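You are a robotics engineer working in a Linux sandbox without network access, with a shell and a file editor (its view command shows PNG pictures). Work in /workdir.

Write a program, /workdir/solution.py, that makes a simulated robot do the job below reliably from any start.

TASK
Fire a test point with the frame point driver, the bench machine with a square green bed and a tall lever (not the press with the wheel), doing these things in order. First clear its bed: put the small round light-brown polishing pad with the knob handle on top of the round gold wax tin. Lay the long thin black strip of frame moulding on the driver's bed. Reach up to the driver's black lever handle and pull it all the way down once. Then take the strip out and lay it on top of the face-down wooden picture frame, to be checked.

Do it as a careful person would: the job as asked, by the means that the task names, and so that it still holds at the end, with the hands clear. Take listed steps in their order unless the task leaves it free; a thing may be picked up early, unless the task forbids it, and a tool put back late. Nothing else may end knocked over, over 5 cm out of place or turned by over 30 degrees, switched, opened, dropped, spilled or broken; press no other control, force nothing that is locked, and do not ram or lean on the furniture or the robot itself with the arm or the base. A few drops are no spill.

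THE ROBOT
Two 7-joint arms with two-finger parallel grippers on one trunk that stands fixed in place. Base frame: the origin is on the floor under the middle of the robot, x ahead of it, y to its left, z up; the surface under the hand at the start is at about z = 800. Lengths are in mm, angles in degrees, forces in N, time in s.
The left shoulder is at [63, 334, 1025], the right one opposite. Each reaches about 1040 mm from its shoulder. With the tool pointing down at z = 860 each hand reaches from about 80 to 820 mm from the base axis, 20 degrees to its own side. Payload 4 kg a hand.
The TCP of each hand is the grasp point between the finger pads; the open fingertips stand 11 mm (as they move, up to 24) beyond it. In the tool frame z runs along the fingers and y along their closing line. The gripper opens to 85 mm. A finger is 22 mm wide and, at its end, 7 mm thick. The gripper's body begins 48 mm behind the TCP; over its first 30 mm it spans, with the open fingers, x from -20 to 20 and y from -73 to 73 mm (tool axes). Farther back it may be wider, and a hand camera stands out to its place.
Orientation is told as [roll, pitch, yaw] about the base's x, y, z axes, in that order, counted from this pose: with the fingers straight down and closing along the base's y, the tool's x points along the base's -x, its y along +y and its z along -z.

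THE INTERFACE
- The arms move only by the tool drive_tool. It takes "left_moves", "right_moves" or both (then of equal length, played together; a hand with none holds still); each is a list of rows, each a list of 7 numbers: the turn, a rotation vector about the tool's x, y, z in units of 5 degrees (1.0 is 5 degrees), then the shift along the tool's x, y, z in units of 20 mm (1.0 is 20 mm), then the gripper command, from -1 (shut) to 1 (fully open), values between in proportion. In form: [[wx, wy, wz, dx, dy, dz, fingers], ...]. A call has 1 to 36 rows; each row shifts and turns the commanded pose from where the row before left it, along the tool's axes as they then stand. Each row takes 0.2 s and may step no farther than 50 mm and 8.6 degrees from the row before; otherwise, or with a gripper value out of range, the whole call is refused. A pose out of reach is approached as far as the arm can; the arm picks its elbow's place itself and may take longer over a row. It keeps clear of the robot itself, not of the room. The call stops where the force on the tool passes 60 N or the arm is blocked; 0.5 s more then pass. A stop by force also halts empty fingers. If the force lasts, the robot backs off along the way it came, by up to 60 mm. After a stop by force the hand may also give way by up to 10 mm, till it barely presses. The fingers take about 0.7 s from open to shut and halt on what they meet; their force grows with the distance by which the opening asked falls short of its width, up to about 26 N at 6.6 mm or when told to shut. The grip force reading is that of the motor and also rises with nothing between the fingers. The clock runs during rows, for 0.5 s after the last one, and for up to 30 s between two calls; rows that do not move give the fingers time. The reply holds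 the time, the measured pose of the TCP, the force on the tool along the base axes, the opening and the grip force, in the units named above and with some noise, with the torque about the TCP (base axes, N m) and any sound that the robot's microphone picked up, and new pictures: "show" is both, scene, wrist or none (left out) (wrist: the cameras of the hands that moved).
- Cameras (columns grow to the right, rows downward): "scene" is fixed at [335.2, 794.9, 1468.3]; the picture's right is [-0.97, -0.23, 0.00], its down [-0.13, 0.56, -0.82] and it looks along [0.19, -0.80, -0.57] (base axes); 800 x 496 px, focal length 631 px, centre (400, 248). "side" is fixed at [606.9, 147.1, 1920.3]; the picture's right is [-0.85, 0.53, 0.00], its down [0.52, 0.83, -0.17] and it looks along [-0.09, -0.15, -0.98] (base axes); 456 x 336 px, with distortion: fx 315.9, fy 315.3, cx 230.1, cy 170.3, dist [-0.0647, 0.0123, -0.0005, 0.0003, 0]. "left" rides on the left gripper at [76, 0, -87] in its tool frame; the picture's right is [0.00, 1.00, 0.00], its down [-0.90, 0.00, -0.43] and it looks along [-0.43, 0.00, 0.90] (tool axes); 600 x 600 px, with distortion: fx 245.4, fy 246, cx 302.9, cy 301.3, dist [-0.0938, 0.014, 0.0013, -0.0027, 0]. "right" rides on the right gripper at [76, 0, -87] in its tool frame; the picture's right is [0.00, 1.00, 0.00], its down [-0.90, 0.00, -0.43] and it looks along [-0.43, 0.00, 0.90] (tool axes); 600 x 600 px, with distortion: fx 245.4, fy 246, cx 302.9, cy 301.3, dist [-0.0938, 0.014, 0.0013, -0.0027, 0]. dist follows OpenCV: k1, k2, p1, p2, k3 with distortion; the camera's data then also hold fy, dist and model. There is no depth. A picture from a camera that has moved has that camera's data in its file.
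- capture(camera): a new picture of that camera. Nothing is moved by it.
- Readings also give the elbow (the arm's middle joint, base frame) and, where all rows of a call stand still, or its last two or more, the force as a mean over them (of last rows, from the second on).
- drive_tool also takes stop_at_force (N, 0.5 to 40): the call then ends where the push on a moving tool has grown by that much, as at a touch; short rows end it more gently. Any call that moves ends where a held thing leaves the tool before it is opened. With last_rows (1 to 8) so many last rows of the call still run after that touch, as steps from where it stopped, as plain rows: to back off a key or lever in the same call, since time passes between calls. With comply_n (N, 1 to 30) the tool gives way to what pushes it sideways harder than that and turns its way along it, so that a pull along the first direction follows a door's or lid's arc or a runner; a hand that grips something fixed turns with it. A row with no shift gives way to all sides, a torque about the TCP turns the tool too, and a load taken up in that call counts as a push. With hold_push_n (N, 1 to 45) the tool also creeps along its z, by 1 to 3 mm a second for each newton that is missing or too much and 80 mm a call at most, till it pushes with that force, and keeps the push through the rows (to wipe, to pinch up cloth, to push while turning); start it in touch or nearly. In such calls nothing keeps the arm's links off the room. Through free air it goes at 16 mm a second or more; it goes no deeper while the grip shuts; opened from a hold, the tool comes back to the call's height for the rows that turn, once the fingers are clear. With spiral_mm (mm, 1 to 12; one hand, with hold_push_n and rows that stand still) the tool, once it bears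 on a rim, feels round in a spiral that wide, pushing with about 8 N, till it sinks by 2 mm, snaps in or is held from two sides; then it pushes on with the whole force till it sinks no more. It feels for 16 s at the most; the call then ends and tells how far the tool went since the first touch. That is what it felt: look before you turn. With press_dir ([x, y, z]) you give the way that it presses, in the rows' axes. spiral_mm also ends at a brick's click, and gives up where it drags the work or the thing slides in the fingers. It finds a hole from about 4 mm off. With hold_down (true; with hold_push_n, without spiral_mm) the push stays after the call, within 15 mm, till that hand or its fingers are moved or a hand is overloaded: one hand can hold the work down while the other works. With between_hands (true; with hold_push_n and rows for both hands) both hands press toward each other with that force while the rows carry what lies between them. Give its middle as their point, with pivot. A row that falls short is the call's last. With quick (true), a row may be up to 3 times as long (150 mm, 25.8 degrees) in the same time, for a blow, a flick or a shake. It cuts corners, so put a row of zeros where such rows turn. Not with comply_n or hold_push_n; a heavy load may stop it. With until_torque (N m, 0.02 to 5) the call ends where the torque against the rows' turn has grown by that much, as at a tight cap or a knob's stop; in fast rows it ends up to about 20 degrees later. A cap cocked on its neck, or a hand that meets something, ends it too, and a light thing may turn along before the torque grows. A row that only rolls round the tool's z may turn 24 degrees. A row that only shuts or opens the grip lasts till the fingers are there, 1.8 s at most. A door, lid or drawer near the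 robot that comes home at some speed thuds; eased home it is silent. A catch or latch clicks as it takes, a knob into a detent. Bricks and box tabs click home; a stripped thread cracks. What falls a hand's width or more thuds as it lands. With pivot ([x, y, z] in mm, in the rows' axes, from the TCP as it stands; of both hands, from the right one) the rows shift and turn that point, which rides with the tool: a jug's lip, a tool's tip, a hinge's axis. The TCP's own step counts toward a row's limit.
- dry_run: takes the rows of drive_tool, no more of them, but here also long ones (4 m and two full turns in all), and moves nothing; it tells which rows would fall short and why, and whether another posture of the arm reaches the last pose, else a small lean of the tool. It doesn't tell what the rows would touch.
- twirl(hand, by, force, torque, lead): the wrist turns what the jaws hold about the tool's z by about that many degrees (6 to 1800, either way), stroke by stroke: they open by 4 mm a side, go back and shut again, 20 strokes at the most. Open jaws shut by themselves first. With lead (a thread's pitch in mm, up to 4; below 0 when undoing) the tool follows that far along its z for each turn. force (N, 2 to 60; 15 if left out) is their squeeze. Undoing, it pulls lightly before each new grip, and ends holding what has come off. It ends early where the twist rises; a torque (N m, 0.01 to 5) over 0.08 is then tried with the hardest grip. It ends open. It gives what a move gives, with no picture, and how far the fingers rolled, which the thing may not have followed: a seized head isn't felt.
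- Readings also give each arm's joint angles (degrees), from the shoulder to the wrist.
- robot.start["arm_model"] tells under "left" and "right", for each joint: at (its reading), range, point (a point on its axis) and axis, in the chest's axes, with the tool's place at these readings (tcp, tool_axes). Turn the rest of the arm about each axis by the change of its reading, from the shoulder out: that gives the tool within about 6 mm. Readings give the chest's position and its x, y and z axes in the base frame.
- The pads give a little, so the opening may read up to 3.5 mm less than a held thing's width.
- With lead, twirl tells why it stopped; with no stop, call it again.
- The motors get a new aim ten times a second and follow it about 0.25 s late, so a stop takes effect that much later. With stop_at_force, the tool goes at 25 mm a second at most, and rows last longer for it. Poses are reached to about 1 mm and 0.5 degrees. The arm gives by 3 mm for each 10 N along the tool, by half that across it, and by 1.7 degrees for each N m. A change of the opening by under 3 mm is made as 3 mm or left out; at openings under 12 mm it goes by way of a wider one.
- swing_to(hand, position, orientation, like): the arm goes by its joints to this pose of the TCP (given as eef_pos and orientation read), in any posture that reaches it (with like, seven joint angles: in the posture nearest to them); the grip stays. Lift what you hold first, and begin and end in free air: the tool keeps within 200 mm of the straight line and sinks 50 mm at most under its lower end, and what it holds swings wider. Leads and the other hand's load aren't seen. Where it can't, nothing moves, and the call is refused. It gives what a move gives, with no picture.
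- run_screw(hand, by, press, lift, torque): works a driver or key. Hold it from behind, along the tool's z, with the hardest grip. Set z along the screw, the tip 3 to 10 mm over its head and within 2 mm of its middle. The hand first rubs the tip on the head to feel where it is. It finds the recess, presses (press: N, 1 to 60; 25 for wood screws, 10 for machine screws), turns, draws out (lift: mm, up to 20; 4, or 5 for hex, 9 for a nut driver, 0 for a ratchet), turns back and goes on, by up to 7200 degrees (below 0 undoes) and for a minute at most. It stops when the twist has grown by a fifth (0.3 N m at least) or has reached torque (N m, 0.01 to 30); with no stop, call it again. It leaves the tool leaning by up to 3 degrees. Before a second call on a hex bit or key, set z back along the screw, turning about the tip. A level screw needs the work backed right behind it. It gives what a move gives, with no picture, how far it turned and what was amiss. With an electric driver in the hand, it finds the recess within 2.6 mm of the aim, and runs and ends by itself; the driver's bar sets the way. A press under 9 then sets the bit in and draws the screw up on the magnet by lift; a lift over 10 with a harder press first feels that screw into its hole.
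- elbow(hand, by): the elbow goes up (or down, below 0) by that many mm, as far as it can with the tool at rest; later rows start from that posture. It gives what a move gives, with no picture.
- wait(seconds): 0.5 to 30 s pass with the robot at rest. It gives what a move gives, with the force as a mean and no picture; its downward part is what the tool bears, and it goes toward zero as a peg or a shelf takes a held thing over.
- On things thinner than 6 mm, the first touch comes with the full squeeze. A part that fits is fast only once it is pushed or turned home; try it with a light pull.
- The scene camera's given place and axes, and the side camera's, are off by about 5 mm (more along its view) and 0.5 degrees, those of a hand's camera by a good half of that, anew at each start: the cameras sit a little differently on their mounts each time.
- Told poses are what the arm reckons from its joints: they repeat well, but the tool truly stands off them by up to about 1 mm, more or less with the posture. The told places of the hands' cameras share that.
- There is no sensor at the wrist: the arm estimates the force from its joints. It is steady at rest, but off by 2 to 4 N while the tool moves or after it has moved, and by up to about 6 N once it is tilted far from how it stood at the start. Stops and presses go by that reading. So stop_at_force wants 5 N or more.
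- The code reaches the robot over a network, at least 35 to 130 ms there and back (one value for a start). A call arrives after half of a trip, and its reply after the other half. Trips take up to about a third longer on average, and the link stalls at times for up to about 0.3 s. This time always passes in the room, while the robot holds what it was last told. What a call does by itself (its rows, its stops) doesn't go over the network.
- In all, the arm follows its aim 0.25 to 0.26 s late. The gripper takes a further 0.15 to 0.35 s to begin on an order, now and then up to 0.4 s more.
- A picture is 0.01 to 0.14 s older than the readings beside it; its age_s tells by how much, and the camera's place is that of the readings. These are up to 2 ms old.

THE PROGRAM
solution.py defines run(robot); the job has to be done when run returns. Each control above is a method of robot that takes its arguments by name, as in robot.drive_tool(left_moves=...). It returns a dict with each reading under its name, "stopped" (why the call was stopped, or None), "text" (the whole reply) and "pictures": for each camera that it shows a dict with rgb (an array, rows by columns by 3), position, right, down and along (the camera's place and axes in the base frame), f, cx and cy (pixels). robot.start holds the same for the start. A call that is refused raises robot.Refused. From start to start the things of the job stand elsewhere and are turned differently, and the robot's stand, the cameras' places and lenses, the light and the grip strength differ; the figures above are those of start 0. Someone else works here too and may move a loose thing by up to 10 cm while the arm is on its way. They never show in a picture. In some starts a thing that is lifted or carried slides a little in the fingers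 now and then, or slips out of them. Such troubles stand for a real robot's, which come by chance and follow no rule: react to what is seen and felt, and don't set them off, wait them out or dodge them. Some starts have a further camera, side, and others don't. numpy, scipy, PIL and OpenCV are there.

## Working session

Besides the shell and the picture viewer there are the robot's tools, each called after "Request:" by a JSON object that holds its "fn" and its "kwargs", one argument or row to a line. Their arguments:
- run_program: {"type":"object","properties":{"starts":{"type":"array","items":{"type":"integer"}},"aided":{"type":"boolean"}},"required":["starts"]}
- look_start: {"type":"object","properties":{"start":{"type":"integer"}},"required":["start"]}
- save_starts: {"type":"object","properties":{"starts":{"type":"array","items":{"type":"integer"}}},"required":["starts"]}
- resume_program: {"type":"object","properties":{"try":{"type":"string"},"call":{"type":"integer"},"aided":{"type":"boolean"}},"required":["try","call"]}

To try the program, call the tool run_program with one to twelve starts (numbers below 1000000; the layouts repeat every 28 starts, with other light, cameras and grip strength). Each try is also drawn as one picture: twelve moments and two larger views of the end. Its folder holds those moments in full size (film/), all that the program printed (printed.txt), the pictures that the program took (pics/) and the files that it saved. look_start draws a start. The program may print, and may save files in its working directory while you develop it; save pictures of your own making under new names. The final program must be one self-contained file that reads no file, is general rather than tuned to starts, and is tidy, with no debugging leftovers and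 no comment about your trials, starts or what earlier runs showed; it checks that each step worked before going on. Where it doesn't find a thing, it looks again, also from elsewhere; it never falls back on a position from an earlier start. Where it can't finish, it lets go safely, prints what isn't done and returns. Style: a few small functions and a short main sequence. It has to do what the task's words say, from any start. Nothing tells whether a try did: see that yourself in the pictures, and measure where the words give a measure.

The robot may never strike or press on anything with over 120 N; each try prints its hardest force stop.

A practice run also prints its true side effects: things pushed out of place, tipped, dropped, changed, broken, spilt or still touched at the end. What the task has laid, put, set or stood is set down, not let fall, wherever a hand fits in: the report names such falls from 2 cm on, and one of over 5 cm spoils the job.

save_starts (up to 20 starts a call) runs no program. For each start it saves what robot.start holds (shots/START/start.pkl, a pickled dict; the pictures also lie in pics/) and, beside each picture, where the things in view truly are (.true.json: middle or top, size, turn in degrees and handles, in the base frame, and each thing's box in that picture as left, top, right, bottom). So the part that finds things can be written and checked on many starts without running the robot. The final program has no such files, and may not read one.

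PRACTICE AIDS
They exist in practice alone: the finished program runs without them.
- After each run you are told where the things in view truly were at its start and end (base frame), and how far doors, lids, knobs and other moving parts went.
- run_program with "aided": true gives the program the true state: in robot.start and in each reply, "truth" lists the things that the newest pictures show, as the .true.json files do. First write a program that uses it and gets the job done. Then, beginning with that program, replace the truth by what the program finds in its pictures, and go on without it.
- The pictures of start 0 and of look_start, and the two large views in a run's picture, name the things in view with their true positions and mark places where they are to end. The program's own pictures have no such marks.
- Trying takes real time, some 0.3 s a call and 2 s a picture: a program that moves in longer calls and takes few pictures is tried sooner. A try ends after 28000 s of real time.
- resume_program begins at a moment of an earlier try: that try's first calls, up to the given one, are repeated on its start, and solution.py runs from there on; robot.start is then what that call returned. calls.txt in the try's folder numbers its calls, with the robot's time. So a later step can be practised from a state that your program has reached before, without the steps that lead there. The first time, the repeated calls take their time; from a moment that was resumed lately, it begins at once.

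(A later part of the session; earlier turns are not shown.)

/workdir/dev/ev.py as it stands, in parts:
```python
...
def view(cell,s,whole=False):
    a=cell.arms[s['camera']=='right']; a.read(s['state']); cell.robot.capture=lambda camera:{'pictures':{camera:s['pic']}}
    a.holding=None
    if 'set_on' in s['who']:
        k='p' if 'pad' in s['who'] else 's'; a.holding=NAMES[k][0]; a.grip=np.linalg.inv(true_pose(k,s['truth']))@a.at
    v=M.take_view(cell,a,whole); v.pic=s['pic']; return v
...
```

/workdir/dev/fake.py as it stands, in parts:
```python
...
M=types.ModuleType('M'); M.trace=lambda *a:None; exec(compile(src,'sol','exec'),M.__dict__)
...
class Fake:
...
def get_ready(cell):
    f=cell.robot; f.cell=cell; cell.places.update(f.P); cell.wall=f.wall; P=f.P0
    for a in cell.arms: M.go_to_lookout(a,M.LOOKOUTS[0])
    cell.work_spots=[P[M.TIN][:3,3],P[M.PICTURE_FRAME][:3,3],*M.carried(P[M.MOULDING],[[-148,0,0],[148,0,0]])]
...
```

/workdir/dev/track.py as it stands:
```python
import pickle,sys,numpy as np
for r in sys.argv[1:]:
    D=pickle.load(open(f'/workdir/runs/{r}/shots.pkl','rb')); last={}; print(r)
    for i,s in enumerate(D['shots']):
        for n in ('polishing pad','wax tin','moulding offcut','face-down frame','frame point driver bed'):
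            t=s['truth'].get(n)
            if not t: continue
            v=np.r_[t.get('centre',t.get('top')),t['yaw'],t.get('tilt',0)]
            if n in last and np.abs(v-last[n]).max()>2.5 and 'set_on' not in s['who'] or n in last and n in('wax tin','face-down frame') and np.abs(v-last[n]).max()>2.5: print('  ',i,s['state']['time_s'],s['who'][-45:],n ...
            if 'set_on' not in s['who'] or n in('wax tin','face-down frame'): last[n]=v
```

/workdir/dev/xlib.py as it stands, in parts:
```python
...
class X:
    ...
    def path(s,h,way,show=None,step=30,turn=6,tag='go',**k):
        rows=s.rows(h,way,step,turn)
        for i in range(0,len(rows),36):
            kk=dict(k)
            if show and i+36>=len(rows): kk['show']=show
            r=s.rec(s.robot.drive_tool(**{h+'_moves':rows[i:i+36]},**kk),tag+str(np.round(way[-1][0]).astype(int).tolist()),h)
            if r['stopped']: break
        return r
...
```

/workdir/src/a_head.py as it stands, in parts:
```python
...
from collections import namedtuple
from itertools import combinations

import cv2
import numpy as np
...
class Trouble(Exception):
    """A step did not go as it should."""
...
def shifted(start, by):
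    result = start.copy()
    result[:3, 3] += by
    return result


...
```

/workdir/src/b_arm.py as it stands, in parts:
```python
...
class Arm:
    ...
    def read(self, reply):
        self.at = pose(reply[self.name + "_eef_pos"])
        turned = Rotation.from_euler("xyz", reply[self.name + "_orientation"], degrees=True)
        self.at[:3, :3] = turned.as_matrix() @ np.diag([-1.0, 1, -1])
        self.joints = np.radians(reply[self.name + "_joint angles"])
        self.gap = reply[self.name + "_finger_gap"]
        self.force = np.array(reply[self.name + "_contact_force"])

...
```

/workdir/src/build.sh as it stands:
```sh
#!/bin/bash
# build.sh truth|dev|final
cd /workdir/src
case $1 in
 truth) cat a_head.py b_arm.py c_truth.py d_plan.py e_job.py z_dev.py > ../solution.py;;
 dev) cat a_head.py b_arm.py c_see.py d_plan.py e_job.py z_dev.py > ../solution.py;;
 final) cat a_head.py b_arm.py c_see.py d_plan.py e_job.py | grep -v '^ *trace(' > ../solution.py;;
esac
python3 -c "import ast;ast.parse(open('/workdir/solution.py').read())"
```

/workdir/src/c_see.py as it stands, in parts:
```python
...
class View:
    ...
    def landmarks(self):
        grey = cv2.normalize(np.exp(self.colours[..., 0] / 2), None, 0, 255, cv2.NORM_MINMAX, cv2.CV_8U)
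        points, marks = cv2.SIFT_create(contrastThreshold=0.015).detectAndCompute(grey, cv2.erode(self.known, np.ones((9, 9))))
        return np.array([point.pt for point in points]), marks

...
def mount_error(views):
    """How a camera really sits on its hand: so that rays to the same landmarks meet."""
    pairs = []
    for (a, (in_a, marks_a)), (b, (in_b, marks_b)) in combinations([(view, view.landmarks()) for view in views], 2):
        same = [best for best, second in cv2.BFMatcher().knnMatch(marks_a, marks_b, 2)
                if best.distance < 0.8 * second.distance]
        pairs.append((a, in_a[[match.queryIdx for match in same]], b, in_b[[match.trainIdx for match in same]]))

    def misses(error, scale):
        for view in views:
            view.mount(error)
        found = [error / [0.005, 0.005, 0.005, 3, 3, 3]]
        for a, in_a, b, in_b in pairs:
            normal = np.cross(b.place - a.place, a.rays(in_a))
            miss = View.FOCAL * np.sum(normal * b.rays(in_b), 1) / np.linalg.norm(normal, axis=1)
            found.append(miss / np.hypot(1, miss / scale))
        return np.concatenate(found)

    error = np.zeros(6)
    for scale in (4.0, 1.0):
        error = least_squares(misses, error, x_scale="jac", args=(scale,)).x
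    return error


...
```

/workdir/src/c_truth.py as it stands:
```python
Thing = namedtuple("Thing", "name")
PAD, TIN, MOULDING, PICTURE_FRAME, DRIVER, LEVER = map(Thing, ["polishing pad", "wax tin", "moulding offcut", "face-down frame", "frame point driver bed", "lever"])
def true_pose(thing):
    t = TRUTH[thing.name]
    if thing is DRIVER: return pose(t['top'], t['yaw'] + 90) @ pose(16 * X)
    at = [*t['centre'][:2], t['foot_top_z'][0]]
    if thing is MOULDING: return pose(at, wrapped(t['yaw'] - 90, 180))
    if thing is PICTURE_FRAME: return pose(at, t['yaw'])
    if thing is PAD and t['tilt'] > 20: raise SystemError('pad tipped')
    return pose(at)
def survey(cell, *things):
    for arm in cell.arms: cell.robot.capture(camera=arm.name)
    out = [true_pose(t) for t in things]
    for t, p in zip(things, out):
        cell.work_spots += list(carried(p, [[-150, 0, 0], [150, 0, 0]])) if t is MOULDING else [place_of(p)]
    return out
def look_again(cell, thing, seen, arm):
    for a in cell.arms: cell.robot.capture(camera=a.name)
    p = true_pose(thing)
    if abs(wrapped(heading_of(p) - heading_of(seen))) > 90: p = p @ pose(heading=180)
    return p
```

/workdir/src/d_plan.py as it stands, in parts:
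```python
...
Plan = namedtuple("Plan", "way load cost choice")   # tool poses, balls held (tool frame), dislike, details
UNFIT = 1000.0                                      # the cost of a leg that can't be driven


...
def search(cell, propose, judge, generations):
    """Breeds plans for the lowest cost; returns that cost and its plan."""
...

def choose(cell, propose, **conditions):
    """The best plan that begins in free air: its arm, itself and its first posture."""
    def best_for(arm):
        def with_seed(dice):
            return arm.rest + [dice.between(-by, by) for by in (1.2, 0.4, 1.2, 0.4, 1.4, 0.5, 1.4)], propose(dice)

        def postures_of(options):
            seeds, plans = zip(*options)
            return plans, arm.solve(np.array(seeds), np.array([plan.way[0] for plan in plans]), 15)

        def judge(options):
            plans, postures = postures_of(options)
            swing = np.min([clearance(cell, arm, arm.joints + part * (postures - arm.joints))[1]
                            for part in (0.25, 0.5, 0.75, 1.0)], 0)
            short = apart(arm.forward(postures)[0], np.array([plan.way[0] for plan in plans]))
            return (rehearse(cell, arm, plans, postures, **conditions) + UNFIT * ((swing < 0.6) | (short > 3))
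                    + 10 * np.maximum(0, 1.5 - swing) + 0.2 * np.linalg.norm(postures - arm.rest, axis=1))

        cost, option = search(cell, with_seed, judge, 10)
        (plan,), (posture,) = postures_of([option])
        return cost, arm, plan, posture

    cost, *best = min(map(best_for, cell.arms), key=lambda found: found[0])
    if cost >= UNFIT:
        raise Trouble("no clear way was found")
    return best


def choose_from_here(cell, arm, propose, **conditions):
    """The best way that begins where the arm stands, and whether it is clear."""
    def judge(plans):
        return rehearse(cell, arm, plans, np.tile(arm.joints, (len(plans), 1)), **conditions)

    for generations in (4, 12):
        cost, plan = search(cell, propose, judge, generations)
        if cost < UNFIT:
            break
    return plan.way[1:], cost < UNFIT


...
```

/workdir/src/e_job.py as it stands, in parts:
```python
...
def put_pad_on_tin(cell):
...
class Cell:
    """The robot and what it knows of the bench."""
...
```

Request:
{"fn": "run_program", "kwargs": {
  "starts": [111,112,113,114,115,116,117,118,119,120,121,122],
  "aided": true
}}

```text
start 111: the program ran to its end; ended at 287 s after 122 calls; force stops 0; side effects: none; picture: runs/027_start111/film.png
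truly, at the start (base frame, mm): polishing pad middle [410.0, -350.0, 847.0], turned 90.0 degrees; wax tin middle [780.0, -300.0, 808.0], turned 90.0 degrees; moulding offcut middle [598.0, 111.0, 808.0], turned 90.0 degrees; frame point driver bed top [469.0, -320.0, 822.0], turned -90.0 degrees; frame point driver lever middle [525.0, -320.0, 1050.0], turned to -0.0 degrees (shut 0.0, open 62.0); face-down frame middle [400.0, -50.0, 808.0], turned -88.0 degrees; bag sealer arm middle [474.0, 488.0, 959.0], turned to -0.0 degrees (shut 0.0, open 28.0); bag sealer power switch middle [400.0, 442.0, 870.0], turned to -7.0 degrees (shut -7.0, open 7.0); warped book middle [420.0, 230.0, 815.0], turned -90.0 degrees; bag sealer middle [480.0, 530.0, 847.0], turned -90.0 degrees; warped book middle [640.0, 230.0, 815.0], turned -86.0 degrees
truly, at the end (base frame, mm): polishing pad middle [782.0, -303.0, 838.0], turned 36.0 degrees; wax tin middle [780.0, -300.0, 808.0], turned 90.0 degrees; moulding offcut middle [400.0, -51.0, 824.0], turned -34.0 degrees; frame point driver bed top [469.0, -320.0, 822.0], turned -90.0 degrees; frame point driver lever middle [525.0, -320.0, 1050.0], turned to -0.0 degrees (shut 0.0, open 62.0); face-down frame middle [400.0, -50.0, 808.0], turned -88.0 degrees; bag sealer arm middle [474.0, 488.0, 959.0], turned to -0.0 degrees (shut 0.0, open 28.0)
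truly, parts that move: frame point driver lever turns from 0 (shut) to 62 (open) degrees: -0 at the start, -0 to 62 on the way, -0 at the end; bag sealer arm turns from 0 (shut) to 28 (open) degrees: -0 at the start, -0 to -0 on the way, -0 at the end; bag sealer power switch turns from -7 (shut) to 7 (open) degrees: -7 at the start, -7 to -7 on the way, -7 at the end; frame point driver ram slides from 0 (shut) to 30 (open) mm: -0 at the start, -0 to 14.3 on the way, -0 at the end; book press wheel turns from 0 (shut) to 1800 (open) degrees: 0 at the start, 0 to 0 on the way, 0 at the end; book press platen slides from 0 (shut) to 60 (open) mm: -0 at the start, -0 to -0 on the way, -0 at the end
clear bed: the polishing pad has moved
Done: the point is fired, the pad is on the tin and the strip lies on the frame.

start 112: the program ran to its end; ended at 255 s after 111 calls; force stops 0; side effects: none; picture: runs/027_start112/film.png
truly, at the start (base frame, mm): polishing pad middle [460.0, -150.0, 847.0], turned 90.0 degrees; wax tin middle [830.0, -100.0, 808.0], turned 90.0 degrees; moulding offcut middle [648.0, 311.0, 808.0], turned 90.0 degrees; frame point driver bed top [519.0, -120.0, 822.0], turned -90.0 degrees; frame point driver lever middle [575.0, -120.0, 1050.0], turned to -0.0 degrees (shut 0.0, open 62.0); face-down frame middle [450.0, 150.0, 808.0], turned -88.0 degrees
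truly, at the end (base frame, mm): polishing pad middle [831.0, -100.0, 838.0], turned 120.0 degrees; wax tin middle [830.0, -100.0, 808.0], turned 90.0 degrees; moulding offcut middle [448.0, 151.0, 824.0], turned -34.0 degrees; frame point driver bed top [519.0, -120.0, 822.0], turned -90.0 degrees; frame point driver lever middle [575.0, -120.0, 1050.0], turned to -0.0 degrees (shut 0.0, open 62.0); face-down frame middle [450.0, 150.0, 808.0], turned -88.0 degrees; book press wheel middle [510.0, -506.0, 1024.0], turned to 0.0 degrees (shut 0.0, open 1800.0)
truly, parts that move: frame point driver lever turns from 0 (shut) to 62 (open) degrees: -0 at the start, -0 to 62 on the way, -0 at the end; book press wheel turns from 0 (shut) to 1800 (open) degrees: 0 at the start, 0 to 0 on the way, 0 at the end; frame point driver ram slides from 0 (shut) to 30 (open) mm: -0 at the start, -0 to 14.3 on the way, -0 at the end; book press platen slides from 0 (shut) to 60 (open) mm: -0 at the start, -0 to -0 on the way, -0 at the end; bag sealer arm turns from 0 (shut) to 28 (open) degrees: -0 at the start, -0 to -0 on the way, -0 at the end; bag sealer power switch turns from -7 (shut) to 7 (open) degrees: -7 at the start, -7 to -7 on the way, -7 at the end
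Done: the point is fired, the pad is on the tin and the strip lies on the frame.

start 113: the program ran to its end; ended at 257 s after 111 calls; force stops 0; side effects: none; picture: runs/027_start113/film.png
truly, at the start (base frame, mm): polishing pad middle [460.0, -200.0, 847.0], turned 90.0 degrees; wax tin middle [830.0, -150.0, 808.0], turned 90.0 degrees; moulding offcut middle [648.0, 261.0, 808.0], turned 90.0 degrees; frame point driver bed top [519.0, -170.0, 822.0], turned -90.0 degrees; frame point driver lever middle [575.0, -170.0, 1050.0], turned to -0.0 degrees (shut 0.0, open 62.0); face-down frame middle [450.0, 100.0, 808.0], turned -88.0 degrees
truly, at the end (base frame, mm): polishing pad middle [832.0, -150.0, 838.0], turned 112.0 degrees; wax tin middle [830.0, -150.0, 808.0], turned 90.0 degrees; moulding offcut middle [447.0, 96.0, 824.0], turned -35.0 degrees; frame point driver bed top [519.0, -170.0, 822.0], turned -90.0 degrees; frame point driver lever middle [575.0, -170.0, 1050.0], turned to -0.0 degrees (shut 0.0, open 62.0); face-down frame middle [450.0, 100.0, 808.0], turned -88.0 degrees; book press wheel middle [510.0, -557.0, 1024.0], turned to 0.0 degrees (shut 0.0, open 1800.0)
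truly, parts that move: frame point driver lever turns from 0 (shut) to 62 (open) degrees: -0 at the start, -0 to 62 on the way, -0 at the end; book press wheel turns from 0 (shut) to 1800 (open) degrees: 0 at the start, 0 to 0 on the way, 0 at the end; frame point driver ram slides from 0 (shut) to 30 (open) mm: -0 at the start, -0 to 14.3 on the way, -0 at the end; book press platen slides from 0 (shut) to 60 (open) mm: -0 at the start, -0 to -0 on the way, -0 at the end; bag sealer arm turns from 0 (shut) to 28 (open) degrees: -0 at the start, -0 to -0 on the way, -0 at the end; bag sealer power switch turns from -7 (shut) to 7 (open) degrees: -7 at the start, -7 to -7 on the way, -7 at the end
Done: the point is fired, the pad is on the tin and the strip lies on the frame.

start 114: the program ran to its end; ended at 253 s after 111 calls; force stops 0; side effects: none; picture: runs/027_start114/film.png
truly, at the start (base frame, mm): polishing pad middle [460.0, -150.0, 847.0], turned 90.0 degrees; wax tin middle [830.0, -100.0, 808.0], turned 90.0 degrees; moulding offcut middle [648.0, 311.0, 808.0], turned 90.0 degrees; frame point driver bed top [519.0, -120.0, 822.0], turned -90.0 degrees; frame point driver lever middle [575.0, -120.0, 1050.0], turned to -0.0 degrees (shut 0.0, open 62.0); face-down frame middle [450.0, 150.0, 808.0], turned -88.0 degrees
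truly, at the end (base frame, mm): polishing pad middle [826.0, -98.0, 838.0], turned 107.0 degrees; wax tin middle [830.0, -100.0, 808.0], turned 90.0 degrees; moulding offcut middle [449.0, 151.0, 824.0], turned -35.0 degrees; frame point driver bed top [519.0, -120.0, 822.0], turned -90.0 degrees; frame point driver lever middle [575.0, -120.0, 1050.0], turned to -0.0 degrees (shut 0.0, open 62.0); face-down frame middle [450.0, 150.0, 808.0], turned -88.0 degrees; book press wheel middle [510.0, -507.0, 1024.0], turned to 0.0 degrees (shut 0.0, open 1800.0)
truly, parts that move: frame point driver lever turns from 0 (shut) to 62 (open) degrees: -0 at the start, -0 to 62 on the way, -0 at the end; book press wheel turns from 0 (shut) to 1800 (open) degrees: 0 at the start, 0 to 0 on the way, 0 at the end; frame point driver ram slides from 0 (shut) to 30 (open) mm: -0 at the start, -0 to 14.3 on the way, -0 at the end; book press platen slides from 0 (shut) to 60 (open) mm: -0 at the start, -0 to -0 on the way, -0 at the end; bag sealer arm turns from 0 (shut) to 28 (open) degrees: -0 at the start, -0 to -0 on the way, -0 at the end; bag sealer power switch turns from -7 (shut) to 7 (open) degrees: -7 at the start, -7 to -7 on the way, -7 at the end
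Done: the point is fired, the pad is on the tin and the strip lies on the frame.

start 115: the program ran to its end; ended at 257 s after 112 calls; force stops 0; side effects: none; picture: runs/027_start115/film.png
truly, at the start (base frame, mm): polishing pad middle [410.0, -250.0, 847.0], turned 90.0 degrees; wax tin middle [780.0, -200.0, 808.0], turned 90.0 degrees; moulding offcut middle [598.0, 211.0, 808.0], turned 90.0 degrees; frame point driver bed top [469.0, -220.0, 822.0], turned -90.0 degrees; frame point driver lever middle [525.0, -220.0, 1050.0], turned to -0.0 degrees (shut 0.0, open 62.0); face-down frame middle [400.0, 50.0, 808.0], turned -88.0 degrees
truly, at the end (base frame, mm): polishing pad middle [782.0, -200.0, 838.0], turned 130.0 degrees; wax tin middle [780.0, -200.0, 808.0], turned 90.0 degrees; moulding offcut middle [397.0, 51.0, 824.0], turned -36.0 degrees; frame point driver bed top [469.0, -220.0, 822.0], turned -90.0 degrees; frame point driver lever middle [525.0, -220.0, 1050.0], turned to -0.0 degrees (shut 0.0, open 62.0); face-down frame middle [400.0, 50.0, 808.0], turned -88.0 degrees
truly, parts that move: frame point driver lever turns from 0 (shut) to 62 (open) degrees: -0 at the start, -0 to 62 on the way, -0 at the end; bag sealer arm turns from 0 (shut) to 28 (open) degrees: -0 at the start, -0 to -0 on the way, -0 at the end; frame point driver ram slides from 0 (shut) to 30 (open) mm: -0 at the start, -0 to 14.3 on the way, -0 at the end; book press wheel turns from 0 (shut) to 1800 (open) degrees: 0 at the start, 0 to 0 on the way, 0 at the end; book press platen slides from 0 (shut) to 60 (open) mm: -0 at the start, -0 to -0 on the way, -0 at the end; bag sealer power switch turns from -7 (shut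) to 7 (open) degrees: -7 at the start, -7 to -7 on the way, -7 at the end
Done: the point is fired, the pad is on the tin and the strip lies on the frame.

start 116: the program ran to its end; ended at 254 s after 111 calls; force stops 0; side effects: none; picture: runs/027_start116/film.png
truly, at the start (base frame, mm): polishing pad middle [460.0, -300.0, 847.0], turned 90.0 degrees; wax tin middle [830.0, -250.0, 808.0], turned 90.0 degrees; moulding offcut middle [648.0, 161.0, 808.0], turned 90.0 degrees; frame point driver bed top [519.0, -270.0, 822.0], turned -90.0 degrees; frame point driver lever middle [575.0, -270.0, 1050.0], turned to -0.0 degrees (shut 0.0, open 62.0); face-down frame middle [450.0, 0.0, 808.0], turned -88.0 degrees; bag sealer arm middle [524.0, 538.0, 959.0], turned to -0.0 degrees (shut 0.0, open 28.0); bag sealer power switch middle [450.0, 492.0, 870.0], turned to -7.0 degrees (shut -7.0, open 7.0); warped book middle [470.0, 280.0, 815.0], turned -90.0 degrees; bag sealer middle [530.0, 580.0, 847.0], turned -90.0 degrees; warped book middle [690.0, 280.0, 815.0], turned -86.0 degrees
truly, at the end (base frame, mm): polishing pad middle [833.0, -245.0, 838.0], turned 176.0 degrees; wax tin middle [830.0, -250.0, 808.0], turned 90.0 degrees; moulding offcut middle [451.0, 3.0, 824.0], turned -35.0 degrees; frame point driver bed top [519.0, -270.0, 822.0], turned -90.0 degrees; frame point driver lever middle [575.0, -270.0, 1050.0], turned to -0.0 degrees (shut 0.0, open 62.0); face-down frame middle [450.0, 0.0, 808.0], turned -88.0 degrees
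truly, parts that move: frame point driver lever turns from 0 (shut) to 62 (open) degrees: -0 at the start, -0 to 62 on the way, -0 at the end; bag sealer arm turns from 0 (shut) to 28 (open) degrees: -0 at the start, -0 to -0 on the way, -0 at the end; bag sealer power switch turns from -7 (shut) to 7 (open) degrees: -7 at the start, -7 to -7 on the way, -7 at the end; frame point driver ram slides from 0 (shut) to 30 (open) mm: -0 at the start, -0 to 14.3 on the way, -0 at the end; book press wheel turns from 0 (shut) to 1800 (open) degrees: 0 at the start, 0 to 0 on the way, 0 at the end; book press platen slides from 0 (shut) to 60 (open) mm: -0 at the start, -0 to -0 on the way, -0 at the end
Done: the point is fired, the pad is on the tin and the strip lies on the frame.

start 117: the program ran to its end; ended at 378 s after 158 calls; force stops 0; side effects: none; picture: runs/027_start117/film.png
truly, at the start (base frame, mm): polishing pad middle [510.0, -300.0, 847.0], turned 90.0 degrees; wax tin middle [880.0, -250.0, 808.0], turned 90.0 degrees; moulding offcut middle [698.0, 161.0, 808.0], turned 90.0 degrees; frame point driver bed top [569.0, -270.0, 822.0], turned -90.0 degrees; frame point driver lever middle [625.0, -270.0, 1050.0], turned to -0.0 degrees (shut 0.0, open 62.0); face-down frame middle [500.0, 0.0, 808.0], turned -88.0 degrees; bag sealer power switch middle [500.0, 492.0, 870.0], turned to -7.0 degrees (shut -7.0, open 7.0); bag sealer arm middle [574.0, 538.0, 959.0], turned to -0.0 degrees (shut 0.0, open 28.0); warped book middle [520.0, 280.0, 815.0], turned -90.0 degrees; bag sealer middle [580.0, 580.0, 847.0], turned -90.0 degrees
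truly, at the end (base frame, mm): polishing pad middle [879.0, -248.0, 838.0], turned 126.0 degrees; wax tin middle [880.0, -250.0, 808.0], turned 90.0 degrees; moulding offcut middle [502.0, 2.0, 824.0], turned -33.0 degrees; frame point driver bed top [569.0, -270.0, 822.0], turned -90.0 degrees; frame point driver lever middle [625.0, -270.0, 1050.0], turned to -0.0 degrees (shut 0.0, open 62.0); face-down frame middle [500.0, 0.0, 808.0], turned -88.0 degrees
truly, parts that move: frame point driver lever turns from 0 (shut) to 62 (open) degrees: -0 at the start, -0 to 62 on the way, -0 at the end; bag sealer power switch turns from -7 (shut) to 7 (open) degrees: -7 at the start, -7 to -7 on the way, -7 at the end; bag sealer arm turns from 0 (shut) to 28 (open) degrees: -0 at the start, -0 to -0 on the way, -0 at the end; frame point driver ram slides from 0 (shut) to 30 (open) mm: -0 at the start, -0 to 14.3 on the way, -0 at the end; book press wheel turns from 0 (shut) to 1800 (open) degrees: 0 at the start, 0 to 0 on the way, 0 at the end; book press platen slides from 0 (shut) to 60 (open) mm: -0 at the start, -0 to -0 on the way, -0 at the end
clear bed: no clear way was found
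load strip: the strip slipped out of the fingers
load strip: the strip has moved
load strip: the strip slipped out of the fingers
Done: the point is fired, the pad is on the tin and the strip lies on the frame.

start 118: the program ran to its end; ended at 255 s after 111 calls; force stops 0; side effects: none; picture: runs/027_start118/film.png
truly, at the start (base frame, mm): polishing pad middle [410.0, -200.0, 847.0], turned 90.0 degrees; wax tin middle [780.0, -150.0, 808.0], turned 90.0 degrees; moulding offcut middle [598.0, 261.0, 808.0], turned 90.0 degrees; frame point driver bed top [469.0, -170.0, 822.0], turned -90.0 degrees; frame point driver lever middle [525.0, -170.0, 1050.0], turned to -0.0 degrees (shut 0.0, open 62.0); face-down frame middle [400.0, 100.0, 808.0], turned -88.0 degrees
truly, at the end (base frame, mm): polishing pad middle [775.0, -151.0, 838.0], turned 130.0 degrees; wax tin middle [780.0, -150.0, 808.0], turned 90.0 degrees; moulding offcut middle [399.0, 101.0, 824.0], turned -34.0 degrees; frame point driver bed top [469.0, -170.0, 822.0], turned -90.0 degrees; frame point driver lever middle [525.0, -170.0, 1050.0], turned to -0.0 degrees (shut 0.0, open 62.0); face-down frame middle [400.0, 100.0, 808.0], turned -88.0 degrees; book press wheel middle [460.0, -557.0, 1024.0], turned to 0.0 degrees (shut 0.0, open 1800.0)
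truly, parts that move: frame point driver lever turns from 0 (shut) to 62 (open) degrees: -0 at the start, -0 to 62 on the way, -0 at the end; frame point driver ram slides from 0 (shut) to 30 (open) mm: -0 at the start, -0 to 14.3 on the way, -0 at the end; book press wheel turns from 0 (shut) to 1800 (open) degrees: 0 at the start, 0 to 0 on the way, 0 at the end; book press platen slides from 0 (shut) to 60 (open) mm: -0 at the start, -0 to -0 on the way, -0 at the end; bag sealer arm turns from 0 (shut) to 28 (open) degrees: -0 at the start, -0 to -0 on the way, -0 at the end; bag sealer power switch turns from -7 (shut) to 7 (open) degrees: -7 at the start, -7 to -7 on the way, -7 at the end
Done: the point is fired, the pad is on the tin and the strip lies on the frame.

start 119: the program ran to its end; ended at 260 s after 112 calls; force stops 0; side effects: none; picture: runs/027_start119/film.png
truly, at the start (base frame, mm): polishing pad middle [410.0, -250.0, 847.0], turned 90.0 degrees; wax tin middle [780.0, -200.0, 808.0], turned 90.0 degrees; moulding offcut middle [598.0, 211.0, 808.0], turned 90.0 degrees; frame point driver bed top [469.0, -220.0, 822.0], turned -90.0 degrees; frame point driver lever middle [525.0, -220.0, 1050.0], turned to -0.0 degrees (shut 0.0, open 62.0); face-down frame middle [400.0, 50.0, 808.0], turned -88.0 degrees; warped book middle [420.0, 330.0, 815.0], turned -90.0 degrees; bag sealer arm middle [474.0, 588.0, 959.0], turned to -0.0 degrees (shut 0.0, open 28.0); bag sealer power switch middle [400.0, 542.0, 870.0], turned to -7.0 degrees (shut -7.0, open 7.0); warped book middle [640.0, 330.0, 815.0], turned -86.0 degrees; bag sealer middle [480.0, 630.0, 847.0], turned -90.0 degrees
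truly, at the end (base frame, mm): polishing pad middle [781.0, -198.0, 838.0], turned 120.0 degrees; wax tin middle [780.0, -200.0, 808.0], turned 90.0 degrees; moulding offcut middle [400.0, 53.0, 824.0], turned -36.0 degrees; frame point driver bed top [469.0, -220.0, 822.0], turned -90.0 degrees; frame point driver lever middle [525.0, -220.0, 1050.0], turned to -0.0 degrees (shut 0.0, open 62.0); face-down frame middle [400.0, 50.0, 808.0], turned -88.0 degrees
truly, parts that move: frame point driver lever turns from 0 (shut) to 62 (open) degrees: -0 at the start, -0 to 62 on the way, -0 at the end; bag sealer arm turns from 0 (shut) to 28 (open) degrees: -0 at the start, -0 to -0 on the way, -0 at the end; bag sealer power switch turns from -7 (shut) to 7 (open) degrees: -7 at the start, -7 to -7 on the way, -7 at the end; frame point driver ram slides from 0 (shut) to 30 (open) mm: -0 at the start, -0 to 14.3 on the way, -0 at the end; book press wheel turns from 0 (shut) to 1800 (open) degrees: 0 at the start, 0 to 0 on the way, 0 at the end; book press platen slides from 0 (shut) to 60 (open) mm: -0 at the start, -0 to -0 on the way, -0 at the end
Done: the point is fired, the pad is on the tin and the strip lies on the frame.

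start 120: the program ran to its end; ended at 253 s after 111 calls; force stops 0; side effects: none; picture: runs/027_start120/film.png
truly, at the start (base frame, mm): polishing pad middle [360.0, -250.0, 847.0], turned 90.0 degrees; wax tin middle [730.0, -200.0, 808.0], turned 90.0 degrees; moulding offcut middle [548.0, 211.0, 808.0], turned 90.0 degrees; frame point driver bed top [419.0, -220.0, 822.0], turned -90.0 degrees; frame point driver lever middle [475.0, -220.0, 1050.0], turned to -0.0 degrees (shut 0.0, open 62.0); face-down frame middle [350.0, 50.0, 808.0], turned -88.0 degrees; bag sealer arm middle [424.0, 588.0, 959.0], turned to -0.0 degrees (shut 0.0, open 28.0); warped book middle [370.0, 330.0, 815.0], turned -90.0 degrees; bag sealer power switch middle [350.0, 542.0, 870.0], turned to -7.0 degrees (shut -7.0, open 7.0); warped book middle [590.0, 330.0, 815.0], turned -86.0 degrees; bag sealer middle [430.0, 630.0, 847.0], turned -90.0 degrees; frame point driver ram middle [482.0, -220.0, 863.0], slid to -0.0 (shut 0.0, open 30.0)
truly, at the end (base frame, mm): polishing pad middle [736.0, -198.0, 838.0], turned 119.0 degrees; wax tin middle [730.0, -200.0, 808.0], turned 90.0 degrees; moulding offcut middle [354.0, 53.0, 824.0], turned -36.0 degrees; frame point driver bed top [419.0, -220.0, 822.0], turned -90.0 degrees; frame point driver lever middle [475.0, -220.0, 1050.0], turned to -0.0 degrees (shut 0.0, open 62.0); face-down frame middle [350.0, 50.0, 808.0], turned -88.0 degrees; book press wheel middle [410.0, -607.0, 1024.0], turned to 0.0 degrees (shut 0.0, open 1800.0); frame point driver ram middle [482.0, -220.0, 863.0], slid to -0.0 (shut 0.0, open 30.0)
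truly, parts that move: frame point driver lever turns from 0 (shut) to 62 (open) degrees: -0 at the start, -0 to 62 on the way, -0 at the end; bag sealer arm turns from 0 (shut) to 28 (open) degrees: -0 at the start, -0 to -0 on the way, -0 at the end; bag sealer power switch turns from -7 (shut) to 7 (open) degrees: -7 at the start, -7 to -7 on the way, -7 at the end; frame point driver ram slides from 0 (shut) to 30 (open) mm: -0 at the start, -0 to 14.3 on the way, -0 at the end; book press wheel turns from 0 (shut) to 1800 (open) degrees: 0 at the start, 0 to 0 on the way, 0 at the end; book press platen slides from 0 (shut) to 60 (open) mm: -0 at the start, -0 to -0 on the way, -0 at the end
Done: the point is fired, the pad is on the tin and the strip lies on the frame.

start 121: the program ran to its end; ended at 262 s after 112 calls; force stops 0; side effects: none; picture: runs/027_start121/film.png
truly, at the start (base frame, mm): polishing pad middle [410.0, -250.0, 847.0], turned 90.0 degrees; wax tin middle [780.0, -200.0, 808.0], turned 90.0 degrees; moulding offcut middle [598.0, 211.0, 808.0], turned 90.0 degrees; frame point driver bed top [469.0, -220.0, 822.0], turned -90.0 degrees; frame point driver lever middle [525.0, -220.0, 1050.0], turned to -0.0 degrees (shut 0.0, open 62.0); face-down frame middle [400.0, 50.0, 808.0], turned -88.0 degrees; warped book middle [420.0, 330.0, 815.0], turned -90.0 degrees; bag sealer arm middle [474.0, 588.0, 959.0], turned to -0.0 degrees (shut 0.0, open 28.0); bag sealer power switch middle [400.0, 542.0, 870.0], turned to -7.0 degrees (shut -7.0, open 7.0); warped book middle [640.0, 330.0, 815.0], turned -86.0 degrees; bag sealer middle [480.0, 630.0, 847.0], turned -90.0 degrees
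truly, at the end (base frame, mm): polishing pad middle [782.0, -199.0, 838.0], turned 120.0 degrees; wax tin middle [780.0, -200.0, 808.0], turned 90.0 degrees; moulding offcut middle [399.0, 49.0, 824.0], turned -33.0 degrees; frame point driver bed top [469.0, -220.0, 822.0], turned -90.0 degrees; frame point driver lever middle [525.0, -220.0, 1050.0], turned to -0.0 degrees (shut 0.0, open 62.0); face-down frame middle [400.0, 50.0, 808.0], turned -88.0 degrees
truly, parts that move: frame point driver lever turns from 0 (shut) to 62 (open) degrees: -0 at the start, -0 to 62 on the way, -0 at the end; bag sealer arm turns from 0 (shut) to 28 (open) degrees: -0 at the start, -0 to -0 on the way, -0 at the end; bag sealer power switch turns from -7 (shut) to 7 (open) degrees: -7 at the start, -7 to -7 on the way, -7 at the end; frame point driver ram slides from 0 (shut) to 30 (open) mm: -0 at the start, -0 to 14.3 on the way, -0 at the end; book press wheel turns from 0 (shut) to 1800 (open) degrees: 0 at the start, 0 to 0 on the way, 0 at the end; book press platen slides from 0 (shut) to 60 (open) mm: -0 at the start, -0 to -0 on the way, -0 at the end
Done: the point is fired, the pad is on the tin and the strip lies on the frame.

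start 122: the program ran to its end; ended at 261 s after 112 calls; force stops 0; side effects: none; picture: runs/027_start122/film.png
truly, at the start (base frame, mm): polishing pad middle [410.0, -250.0, 847.0], turned 90.0 degrees; wax tin middle [780.0, -200.0, 808.0], turned 90.0 degrees; moulding offcut middle [598.0, 211.0, 808.0], turned 90.0 degrees; frame point driver bed top [469.0, -220.0, 822.0], turned -90.0 degrees; frame point driver lever middle [525.0, -220.0, 1050.0], turned to -0.0 degrees (shut 0.0, open 62.0); face-down frame middle [400.0, 50.0, 808.0], turned -88.0 degrees; bag sealer arm middle [474.0, 588.0, 959.0], turned to -0.0 degrees (shut 0.0, open 28.0); warped book middle [420.0, 330.0, 815.0], turned -90.0 degrees; warped book middle [640.0, 330.0, 815.0], turned -86.0 degrees; bag sealer power switch middle [400.0, 542.0, 870.0], turned to -7.0 degrees (shut -7.0, open 7.0); bag sealer middle [480.0, 630.0, 847.0], turned -90.0 degrees; unmounted print middle [805.0, 330.0, 800.0], turned -87.0 degrees
truly, at the end (base frame, mm): polishing pad middle [781.0, -201.0, 838.0], turned 117.0 degrees; wax tin middle [780.0, -200.0, 808.0], turned 90.0 degrees; moulding offcut middle [400.0, 52.0, 824.0], turned -36.0 degrees; frame point driver bed top [469.0, -220.0, 822.0], turned -90.0 degrees; frame point driver lever middle [525.0, -220.0, 1050.0], turned to -0.0 degrees (shut 0.0, open 62.0); face-down frame middle [400.0, 50.0, 808.0], turned -88.0 degrees
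truly, parts that move: frame point driver lever turns from 0 (shut) to 62 (open) degrees: -0 at the start, -0 to 62 on the way, -0 at the end; bag sealer arm turns from 0 (shut) to 28 (open) degrees: -0 at the start, -0 to -0 on the way, -0 at the end; bag sealer power switch turns from -7 (shut) to 7 (open) degrees: -7 at the start, -7 to -7 on the way, -7 at the end; frame point driver ram slides from 0 (shut) to 30 (open) mm: -0 at the start, -0 to 14.3 on the way, -0 at the end; book press wheel turns from 0 (shut) to 1800 (open) degrees: 0 at the start, 0 to 0 on the way, 0 at the end; book press platen slides from 0 (shut) to 60 (open) mm: -0 at the start, -0 to -0 on the way, -0 at the end
Done: the point is fired, the pad is on the tin and the strip lies on the frame.
```

```bash
cd /workdir && grep -h "^wall" runs/027_*/log.txt | tr '\n' ' '; grep -n "^find\|^again" runs/027_start117/log.txt | head -12; python3 dev/track.py 027_start117; cat dev/fake.py; cat dev/batch.sh
```

```text
wall 892.0 wall 940.0 wall 936.0 wall 932.0 wall 892.0 wall 940.0 wall 984.0 wall 888.0 wall 892.0 wall 844.0 wall 888.0 wall 892.0 21:find point driver 0.67 [ 592.2 -268.8  822. ] -0.1 0.0
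22:find wax tin 0.75 [ 880.5 -249.   800. ] 90.0 0.0
23:find picture frame 0.7 [502.3   2.5 800. ] 92.2 0.0
24:find strip 0.62 [703.2 161.  801.8] -0.3 -0.5
29:find wax tin 0.78 [ 880.3 -248.9  800. ] 90.0 0.0
30:find polishing pad 0.5 [ 512.9 -299.8  822. ] 94.3 0.0
33:find wax tin 0.79 [ 880.5 -249.   800. ] 90.0 0.0
34:find polishing pad 0.56 [ 512.9 -299.8  822. ] 93.7 0.0
39:again polishing pad 0.77 [ 510.3 -301.1  822. ] 91.8 0.0
47:again wax tin 0.54 [ 881.  -249.4  800. ] 90.0 0.0
57:find wax tin 0.56 [ 880.  -250.2  800. ] 90.0 0.0
58:find polishing pad 0.57 [ 882.2 -250.6  813. ] 145.1 0.0
027_start117
   17 108.5 clear_bed>survey polishing pad [879, -248, 838, 126, 0]
   24 169.2 load_strip>take_strip>reach_for>look_again moulding offcut [773, 172, 808, 90, 0]
   28 222.8 load_strip>survey moulding offcut [591, -47, 827, 39, 2]
   31 276.3 load_strip>survey moulding offcut [627, -267, 830, 0, 0]
   37 376.3 unload_strip>survey moulding offcut [502, 2, 824, -33, 0]
"""Kinematic stand-in for the robot: checks plans offline (perception replaced by truth)."""
import sys,time,os,numpy as np,types,traceback
sys.path.insert(0,'/workdir'); from tr import start,truth
src=''.join(open('/workdir/src/'+f).read() for f in ['a_head.py','b_arm.py','c_see.py','d_plan.py','e_job.py'])
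M=types.ModuleType('M'); M.trace=lambda *a:None; exec(compile(src,'sol','exec'),M.__dict__)
class Refused(Exception): pass
class Fake:
    Refused=Refused
    def __init__(s,n):
        s.start=start(n); T=truth(n); b=T['frame point driver bed']['top']; s.d=M.pose([b[0]+16,b[1],822]); o=lambda x,y,z,h=0:M.pose([b[0]+x,b[1]+y,z],h)
        s.P={M.DRIVER:s.d,M.PAD:o(-59,-30,822),M.TIN:o(311,20,800),M.MOULDING:o(129,431,800),M.PICTURE_FRAME:o(-69,270,800,-88)}; s.P0=dict(s.P); s.wall=b[0]+431
        s.robot=s; s.A={h:M.Arm(s,h) for h in M.HANDS}; s.q={h:a.joints for h,a in s.A.items()}; s.gap={h:85 for h in s.A}; s.aim={h:a.at for h,a in s.A.items()}; s.held=None
    def reply(s,stopped=None):
        r={'stopped':stopped,'text':''}
        for h,a in s.A.items():
            T=a.forward(s.q[h][None])[0][0]
            r.update({h+'_eef_pos':T[:3,3],h+'_orientation':M.Rotation.from_matrix(T[:3,:3]@np.diag([-1.,1,-1])).as_euler('xyz',degrees=True),h+'_joint angles':np.degrees(s.q[h]),h+'_finger_gap':s.gap[h],h+'_contact_force':[0,0,0]})
        return r
    def swing_to(s,hand,position,orientation,like):
        s.q[hand]=np.radians(like); s.aim[hand]=s.A[hand].forward(s.q[hand][None])[0][0]; return s.reply()
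    def drive_tool(s,stop_at_force=None,**k):
        (n,rows),=k.items(); h=n.split('_')[0]; a=s.A[h]; who=[f.name for f in traceback.extract_stack()]; stop=None
        if 'lower' in who and np.linalg.norm(rows[0][3:6])<=0.101: stop='touch'; rows=rows[:4]
        for r in rows:
            assert np.linalg.norm(r[:3])*5<=8.6 and np.linalg.norm(r[3:6])*20<=50 and -1<=r[6]<=1
            D=np.eye(4); D[:3,:3]=M.Rotation.from_rotvec(np.radians(5*np.array(r[:3]))).as_matrix(); D[:3,3]=20*np.array(r[3:6])
            s.aim[h]=s.aim[h]@D; s.q[h]=a.solve(s.q[h][None],s.aim[h][None],4)[0]
        if M.apart(a.forward(s.q[h][None])[0][0],s.aim[h])>6: stop='short'
        g=(r[6]+1)*42.5; t=M.PAD if 'take_pad' in who else M.MOULDING if 'take_strip' in who else None
        if g==0 and t and 'close_on' in who: s.held=(t,np.linalg.inv(s.aim[h])@s.P[t])
        if g>0 and s.held:
            P=s.aim[h]@s.held[1]; s.P[s.held[0]]=M.settled(s.cell,s.held[0],M.pose(P[:3,3]-(12*M.Z if 'stand_pad_up' in who else 0),M.heading_of(P))); s.held=None
        s.gap[h]=max(g,50 if "stand_pad_up" in who else 23)
        return s.reply(stop)
def survey(cell,*things):
    for t in things: cell.places[t]=cell.robot.P[t]
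    return [cell.places[t] for t in things]
def get_ready(cell):
    f=cell.robot; f.cell=cell; cell.places.update(f.P); cell.wall=f.wall; P=f.P0
    for a in cell.arms: M.go_to_lookout(a,M.LOOKOUTS[0])
    cell.work_spots=[P[M.TIN][:3,3],P[M.PICTURE_FRAME][:3,3],*M.carried(P[M.MOULDING],[[-148,0,0],[148,0,0]])]
M.survey,M.get_ready,M.look_again=survey,get_ready,lambda *a:True
M.press_to_stop=lambda cell,arm:not arm.drive(M.lever_arc(cell,arm.grip,0,62),12.)
def show(f):
    def g(cell,*a,**k):
        out=f(cell,*a,**k); arm,plan,post=out; cost=M.rehearse(cell,arm,[plan],post[None],**k)[0]
        print(' |',arm.name[0],'%.0f/%.0f'%(cost-plan.cost,plan.cost),'l%.0f'%np.degrees(np.arccos(-plan.way[2][2,2])),end='')
        return out
    return g
M.choose=show(M.choose)
if __name__=='__main__':
    for n in map(int,sys.argv[1:]):
        print('start',n,truth(n)['frame point driver bed']['top'][:2],end=''); M.run(Fake(n))
#!/bin/bash
cd /workdir/dev; export OMP_NUM_THREADS=1
python3 batch.py 0 $1 > /tmp/ba.txt 2>&1 & python3 batch.py 1 $1 > /tmp/bb.txt 2>&1; wait
cat /tmp/ba.txt /tmp/bb.txt | sed 's/Done: the point.*//' | cut -c1-150
```

```bash
cd /workdir/dev && cat > /tmp/t2.py <<'E'
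import sys; sys.path.insert(0,'/workdir/dev')
import numpy as np,fake
from fake import M,Fake
n=int(sys.argv[1]); ok=0
for seed in range(10):
    f=Fake(n); f.wall-=16; f.P[M.DRIVER]=M.shifted(f.d,[7,0,0]); cell=M.Cell(f); cell.random=np.random.default_rng(seed); M.get_ready(cell)
    try: M.put_pad_on_tin(cell); ok+=1
    except M.Trouble as e: print(' X',str(e)[-12:],end='')
print('\n',n,ok)
E
export OMP_NUM_THREADS=1; time (python3 /tmp/t2.py 15 & python3 /tmp/t2.py 5; wait)
```

```text
 X ay was found X ay was found | r 22/6 l40 | r 14/7 l38 | r 30/6 l39 | r 8/7 l53 X ay was found | r 12/7 l59 | r 9/6 l53 | r 47/6 l33
 5 7
 | r 1/7 l43 | r 15/7 l45 | r 2/7 l51 | r 3/7 l41 | r 6/8 l54 | r 3/7 l45 | r 4/8 l48 | r 8/7 l58 | r 1/7 l60 | r 10/7 l42
 15 10
real	1m30.283s
user	2m54.090s
sys	0m0.124s
```

```bash
cd /workdir && python3 - <<'E'
p='src/d_plan.py'; s=open(p).read()
s=s.replace("""UNFIT = 1000.0                                      # the cost of a leg that can't be driven
""","""FAIR, UNFIT = 18.0, 1000.0                          # the cost of a good plan, and of a leg that can't be driven
""")
s=s.replace("""    cost, *best = min(map(best_for, cell.arms), key=lambda found: found[0])
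    if cost >= UNFIT:
        raise Trouble("no clear way was found")
    return best
""","""    cost, *best = cheapest(min(map(best_for, cell.arms), key=itemgetter(0)) for _ in range(4))
    if cost >= UNFIT:
        raise Trouble("no clear way was found")
    return best
""")
s=s.replace("""    for generations in (4, 12):
        cost, plan = search(cell, propose, judge, generations)
        if cost < UNFIT:
            break
    return plan.way[1:], cost < UNFIT
""","""    cost, plan = cheapest(search(cell, propose, judge, generations) for generations in (4, 12, 12))
    return plan.way[1:], cost < UNFIT
""")
s=s.replace('''def choose(cell, propose, **conditions):
''','''def cheapest(searches):
    """The best result of the searches; once one is good, the rest are spared."""
    results = []
    for result in searches:
        results.append(result)
        if result[0] < FAIR:
            break
    return min(results, key=itemgetter(0))


def choose(cell, propose, **conditions):
''')
open(p,'w').write(s)
p='src/a_head.py'; s=open(p).read()
s=s.replace("from itertools import combinations\n","from itertools import combinations\nfrom operator import itemgetter\n")
open(p,'w').write(s)
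E
cd dev; cat batch.py; export OMP_NUM_THREADS=1; time (python3 /tmp/t2.py 5 & python3 fake.py 15 12 16; wait)
```

```text
import sys,time,numpy as np,fake
from fake import M,Fake
stands={}
for n in range(28): stands.setdefault(tuple(fake.truth(n)['frame point driver bed']['top'][:2]),n)
part,rep=int(sys.argv[1]),int(sys.argv[2])
for j,(xy,n) in enumerate(sorted(stands.items())):
    if j%2!=part: continue
    rng=np.random.default_rng(100*rep+n); f=Fake(n); mv=lambda r:np.r_[(lambda a:[np.cos(a),np.sin(a)])(rng.uniform(0,6.3)),0]*r
    if rep:
        while True:
            p=M.shifted(f.P[M.PAD],mv(rng.uniform(50,100))); o=p[:3,3]-f.d[:3,3]
            if -115<o[0]<-5 and abs(o[1])<100 or -5<o[0]<40 and 55<abs(o[1])<100: break
        f.P[M.PAD]=p; d=mv(rng.uniform(50,100)); d[1]=min(d[1],20); f.P[M.MOULDING]=M.shifted(f.P[M.MOULDING],d)
        if rep>1:
            d=mv(rng.uniform(50,100)); d[0]=np.clip(d[0],-100,60); f.P[M.TIN]=M.shifted(f.P[M.TIN],d)
            d=mv(rng.uniform(30,80)); d[1]=np.clip(d[1],-35,35); d[0]=max(d[0],-10); f.P[M.PICTURE_FRAME]=M.shifted(f.P[M.PICTURE_FRAME],d)
    init=M.Cell.__init__
    def seeded(s,r,init=init): init(s,r); s.random=rng
    M.Cell.__init__=seeded; t=time.time()
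    print(n,[int(v) for v in xy],end=''); M.run(f); M.Cell.__init__=init; sys.stdout.flush()
start 15 [569.0, -320.0] | r 5/7 l45 | r 1/10 l33 | l 1/0 l58 | r 4/10 l41Done: the point is fired, the pad is on the tin and the strip lies on the frame.
start 12 [419.0, -220.0] | r 0/5 l23 | l 4/11 l24 | l 2/1 l80 | l 0/9 l42Done: the point is fired, the pad is on the tin and the strip lies on the frame.
start 16 [469.0, -120.0] | l 0/6 l32 | l 2/10 l28 | l 5/1 l80 | l 0/9 l43Done: the point is fired, the pad is on the tin and the strip lies on the frame.
 | r 6/8 l57 | r 7/8 l54 | r 4/8 l60 | r 7/8 l57 | r 5/7 l57 | r 8/7 l53 | r 9/8 l48 | r 10/7 l47 | r 9/6 l53 | r 4/8 l60
 5 10
real	2m53.089s
user	4m24.024s
sys	0m0.096s
```

```bash
cd /workdir/dev && time ./batch.sh 2
```

```text
8 [419, -220] | l 45/9 l50 | l 2/11 l28 | l 2/1 l80 | l 0/9 l41
26 [469, -270] | r 9/7 l37 | r 1/10 l40 | l 0/1 l77 | l 1/9 l38
6 [469, -170] | l 14/8 l49 | l 1/10 l42 | l 1/1 l80 | l 0/9 l43
4 [519, -270] | r 0/5 l26 | r 1/10 l33 | l 0/1 l80 | l 1/9 l40
1 [519, -170] | l 10/7 l49 | l 2/10 l31 | l 0/0 l77 | l 0/9 l40
15 [569, -320] | r 10/7 l60 | r 17/8 l31 | l 1/0 l54 | l 2/10 l32
27 [469, -320] | r 18/7 l43 | r 1/10 l31 | l 0/1 l80 | l 1/9 l43
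3 [469, -220] | r 0/5 l15 | r 0/10 l39 | l 0/0 l77 | l 0/9 l41
16 [469, -120] | l 3/6 l32 | l 11/10 l22 | l 5/1 l80 | l 0/9 l39
17 [519, -220] | l 14/8 l60 | r 2/9 l39 | l 0/1 l79 | l 0/9 l42
0 [519, -120] | l 0/6 l42 | l 25/8 l28 | l 0/1 l79 | l 1/9 l42
5 [569, -270] | r 6/7 l60 | r 1/10 l33 | l 0/1 l80 | l 3/11 l28
real	5m7.061s
user	9m56.251s
sys	0m0.156s
```

```bash
cd /workdir/runs && for r in 01[1-5]_* 02[2457]_*; do n=${r##*start}; s=$(grep -c "slipped" $r/printed.txt); m=$(grep -c "has moved\|no longer" $r/printed.txt); [ $s != 0 -o $m != 0 ] && echo -n "$r(${n}%28=$((n%28))):s$s,m$m  "; done; echo; ls 027_start117; head -c 600 027_start117/calls.txt
```

```text
011_start3(3%28=3):s2,m0  012_start3(3%28=3):s2,m0  015_start27(27%28=27):s1,m1  015_start5(5%28=5):s1,m0  015_start8(8%28=8):s0,m1  022_start103(103%28=19):s1,m0  022_start104(104%28=20):s1,m0  022_start107(107%28=23):s1,m0  022_start109(109%28=25):s1,m0  022_start110(110%28=26):s0,m1  024_start107(107%28=23):s1,m1  024_start109(109%28=25):s2,m1  025_start5(5%28=5):s0,m1  027_start111(111%28=27):s0,m1  027_start117(117%28=5):s2,m1  
calls.txt
film
film.png
log.txt
pics
printed.txt
shots.pkl
solution.py
1 0.1 s capture
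2 1.6 s drive_tool
3 8.4 s swing_to
4 8.4 s capture
5 12.2 s swing_to
6 12.3 s capture
7 17.9 s swing_to
8 18.0 s capture
9 18.8 s capture
10 19.6 s drive_tool
11 26.4 s swing_to
12 26.4 s capture
13 30.1 s swing_to
14 30.2 s capture
15 35.9 s swing_to
16 35.9 s capture
17 36.8 s capture
18 36.9 s capture
19 39.4 s capture
20 39.6 s capture
21 39.7 s capture
22 49.0 s capture
23 49.1 s capture
24 64.8 s swing_to
25 66.1 s drive_tool
26 69.1 s drive_tool
27 69.2 s capture
28 70.8 s drive_tool
29 74.0 s drive_tool
30 75.8 s drive_tool
31 78.2 s drive_tool
32 86.0 s drive_tool
33 
```

```bash
cd /workdir && python3 - <<'E'
p='src/c_see.py'; s=open(p).read()
old=s[s.index("    pairs = []\n    for (a, (in_a"):s.index("    def misses(error, scale):")]
new='''    pairs = []
    for (a, in_a, marks_a), (b, in_b, marks_b) in combinations([(view, *view.landmarks()) for view in views], 2):
        same = [best for best, second in cv2.BFMatcher().knnMatch(marks_a, marks_b, 2)
                if best.distance < 0.8 * second.distance]
        if same and np.linalg.norm(a.place - b.place) > 20:
            pairs.append((a, in_a[[each.queryIdx for each in same]], b, in_b[[each.trainIdx for each in same]]))

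'''
s=s.replace(old,new)
s=s.replace("""        points, marks = cv2.SIFT_create(contrastThreshold=0.015).detectAndCompute(grey, cv2.erode(self.known, np.ones((9, 9))))
""","""        mask = cv2.erode(self.known, np.ones((9, 9)))
        points, marks = cv2.SIFT_create(contrastThreshold=0.015).detectAndCompute(grey, mask)
""")
open(p,'w').write(s)
E
src/build.sh dev
```

```text
(no output)
```

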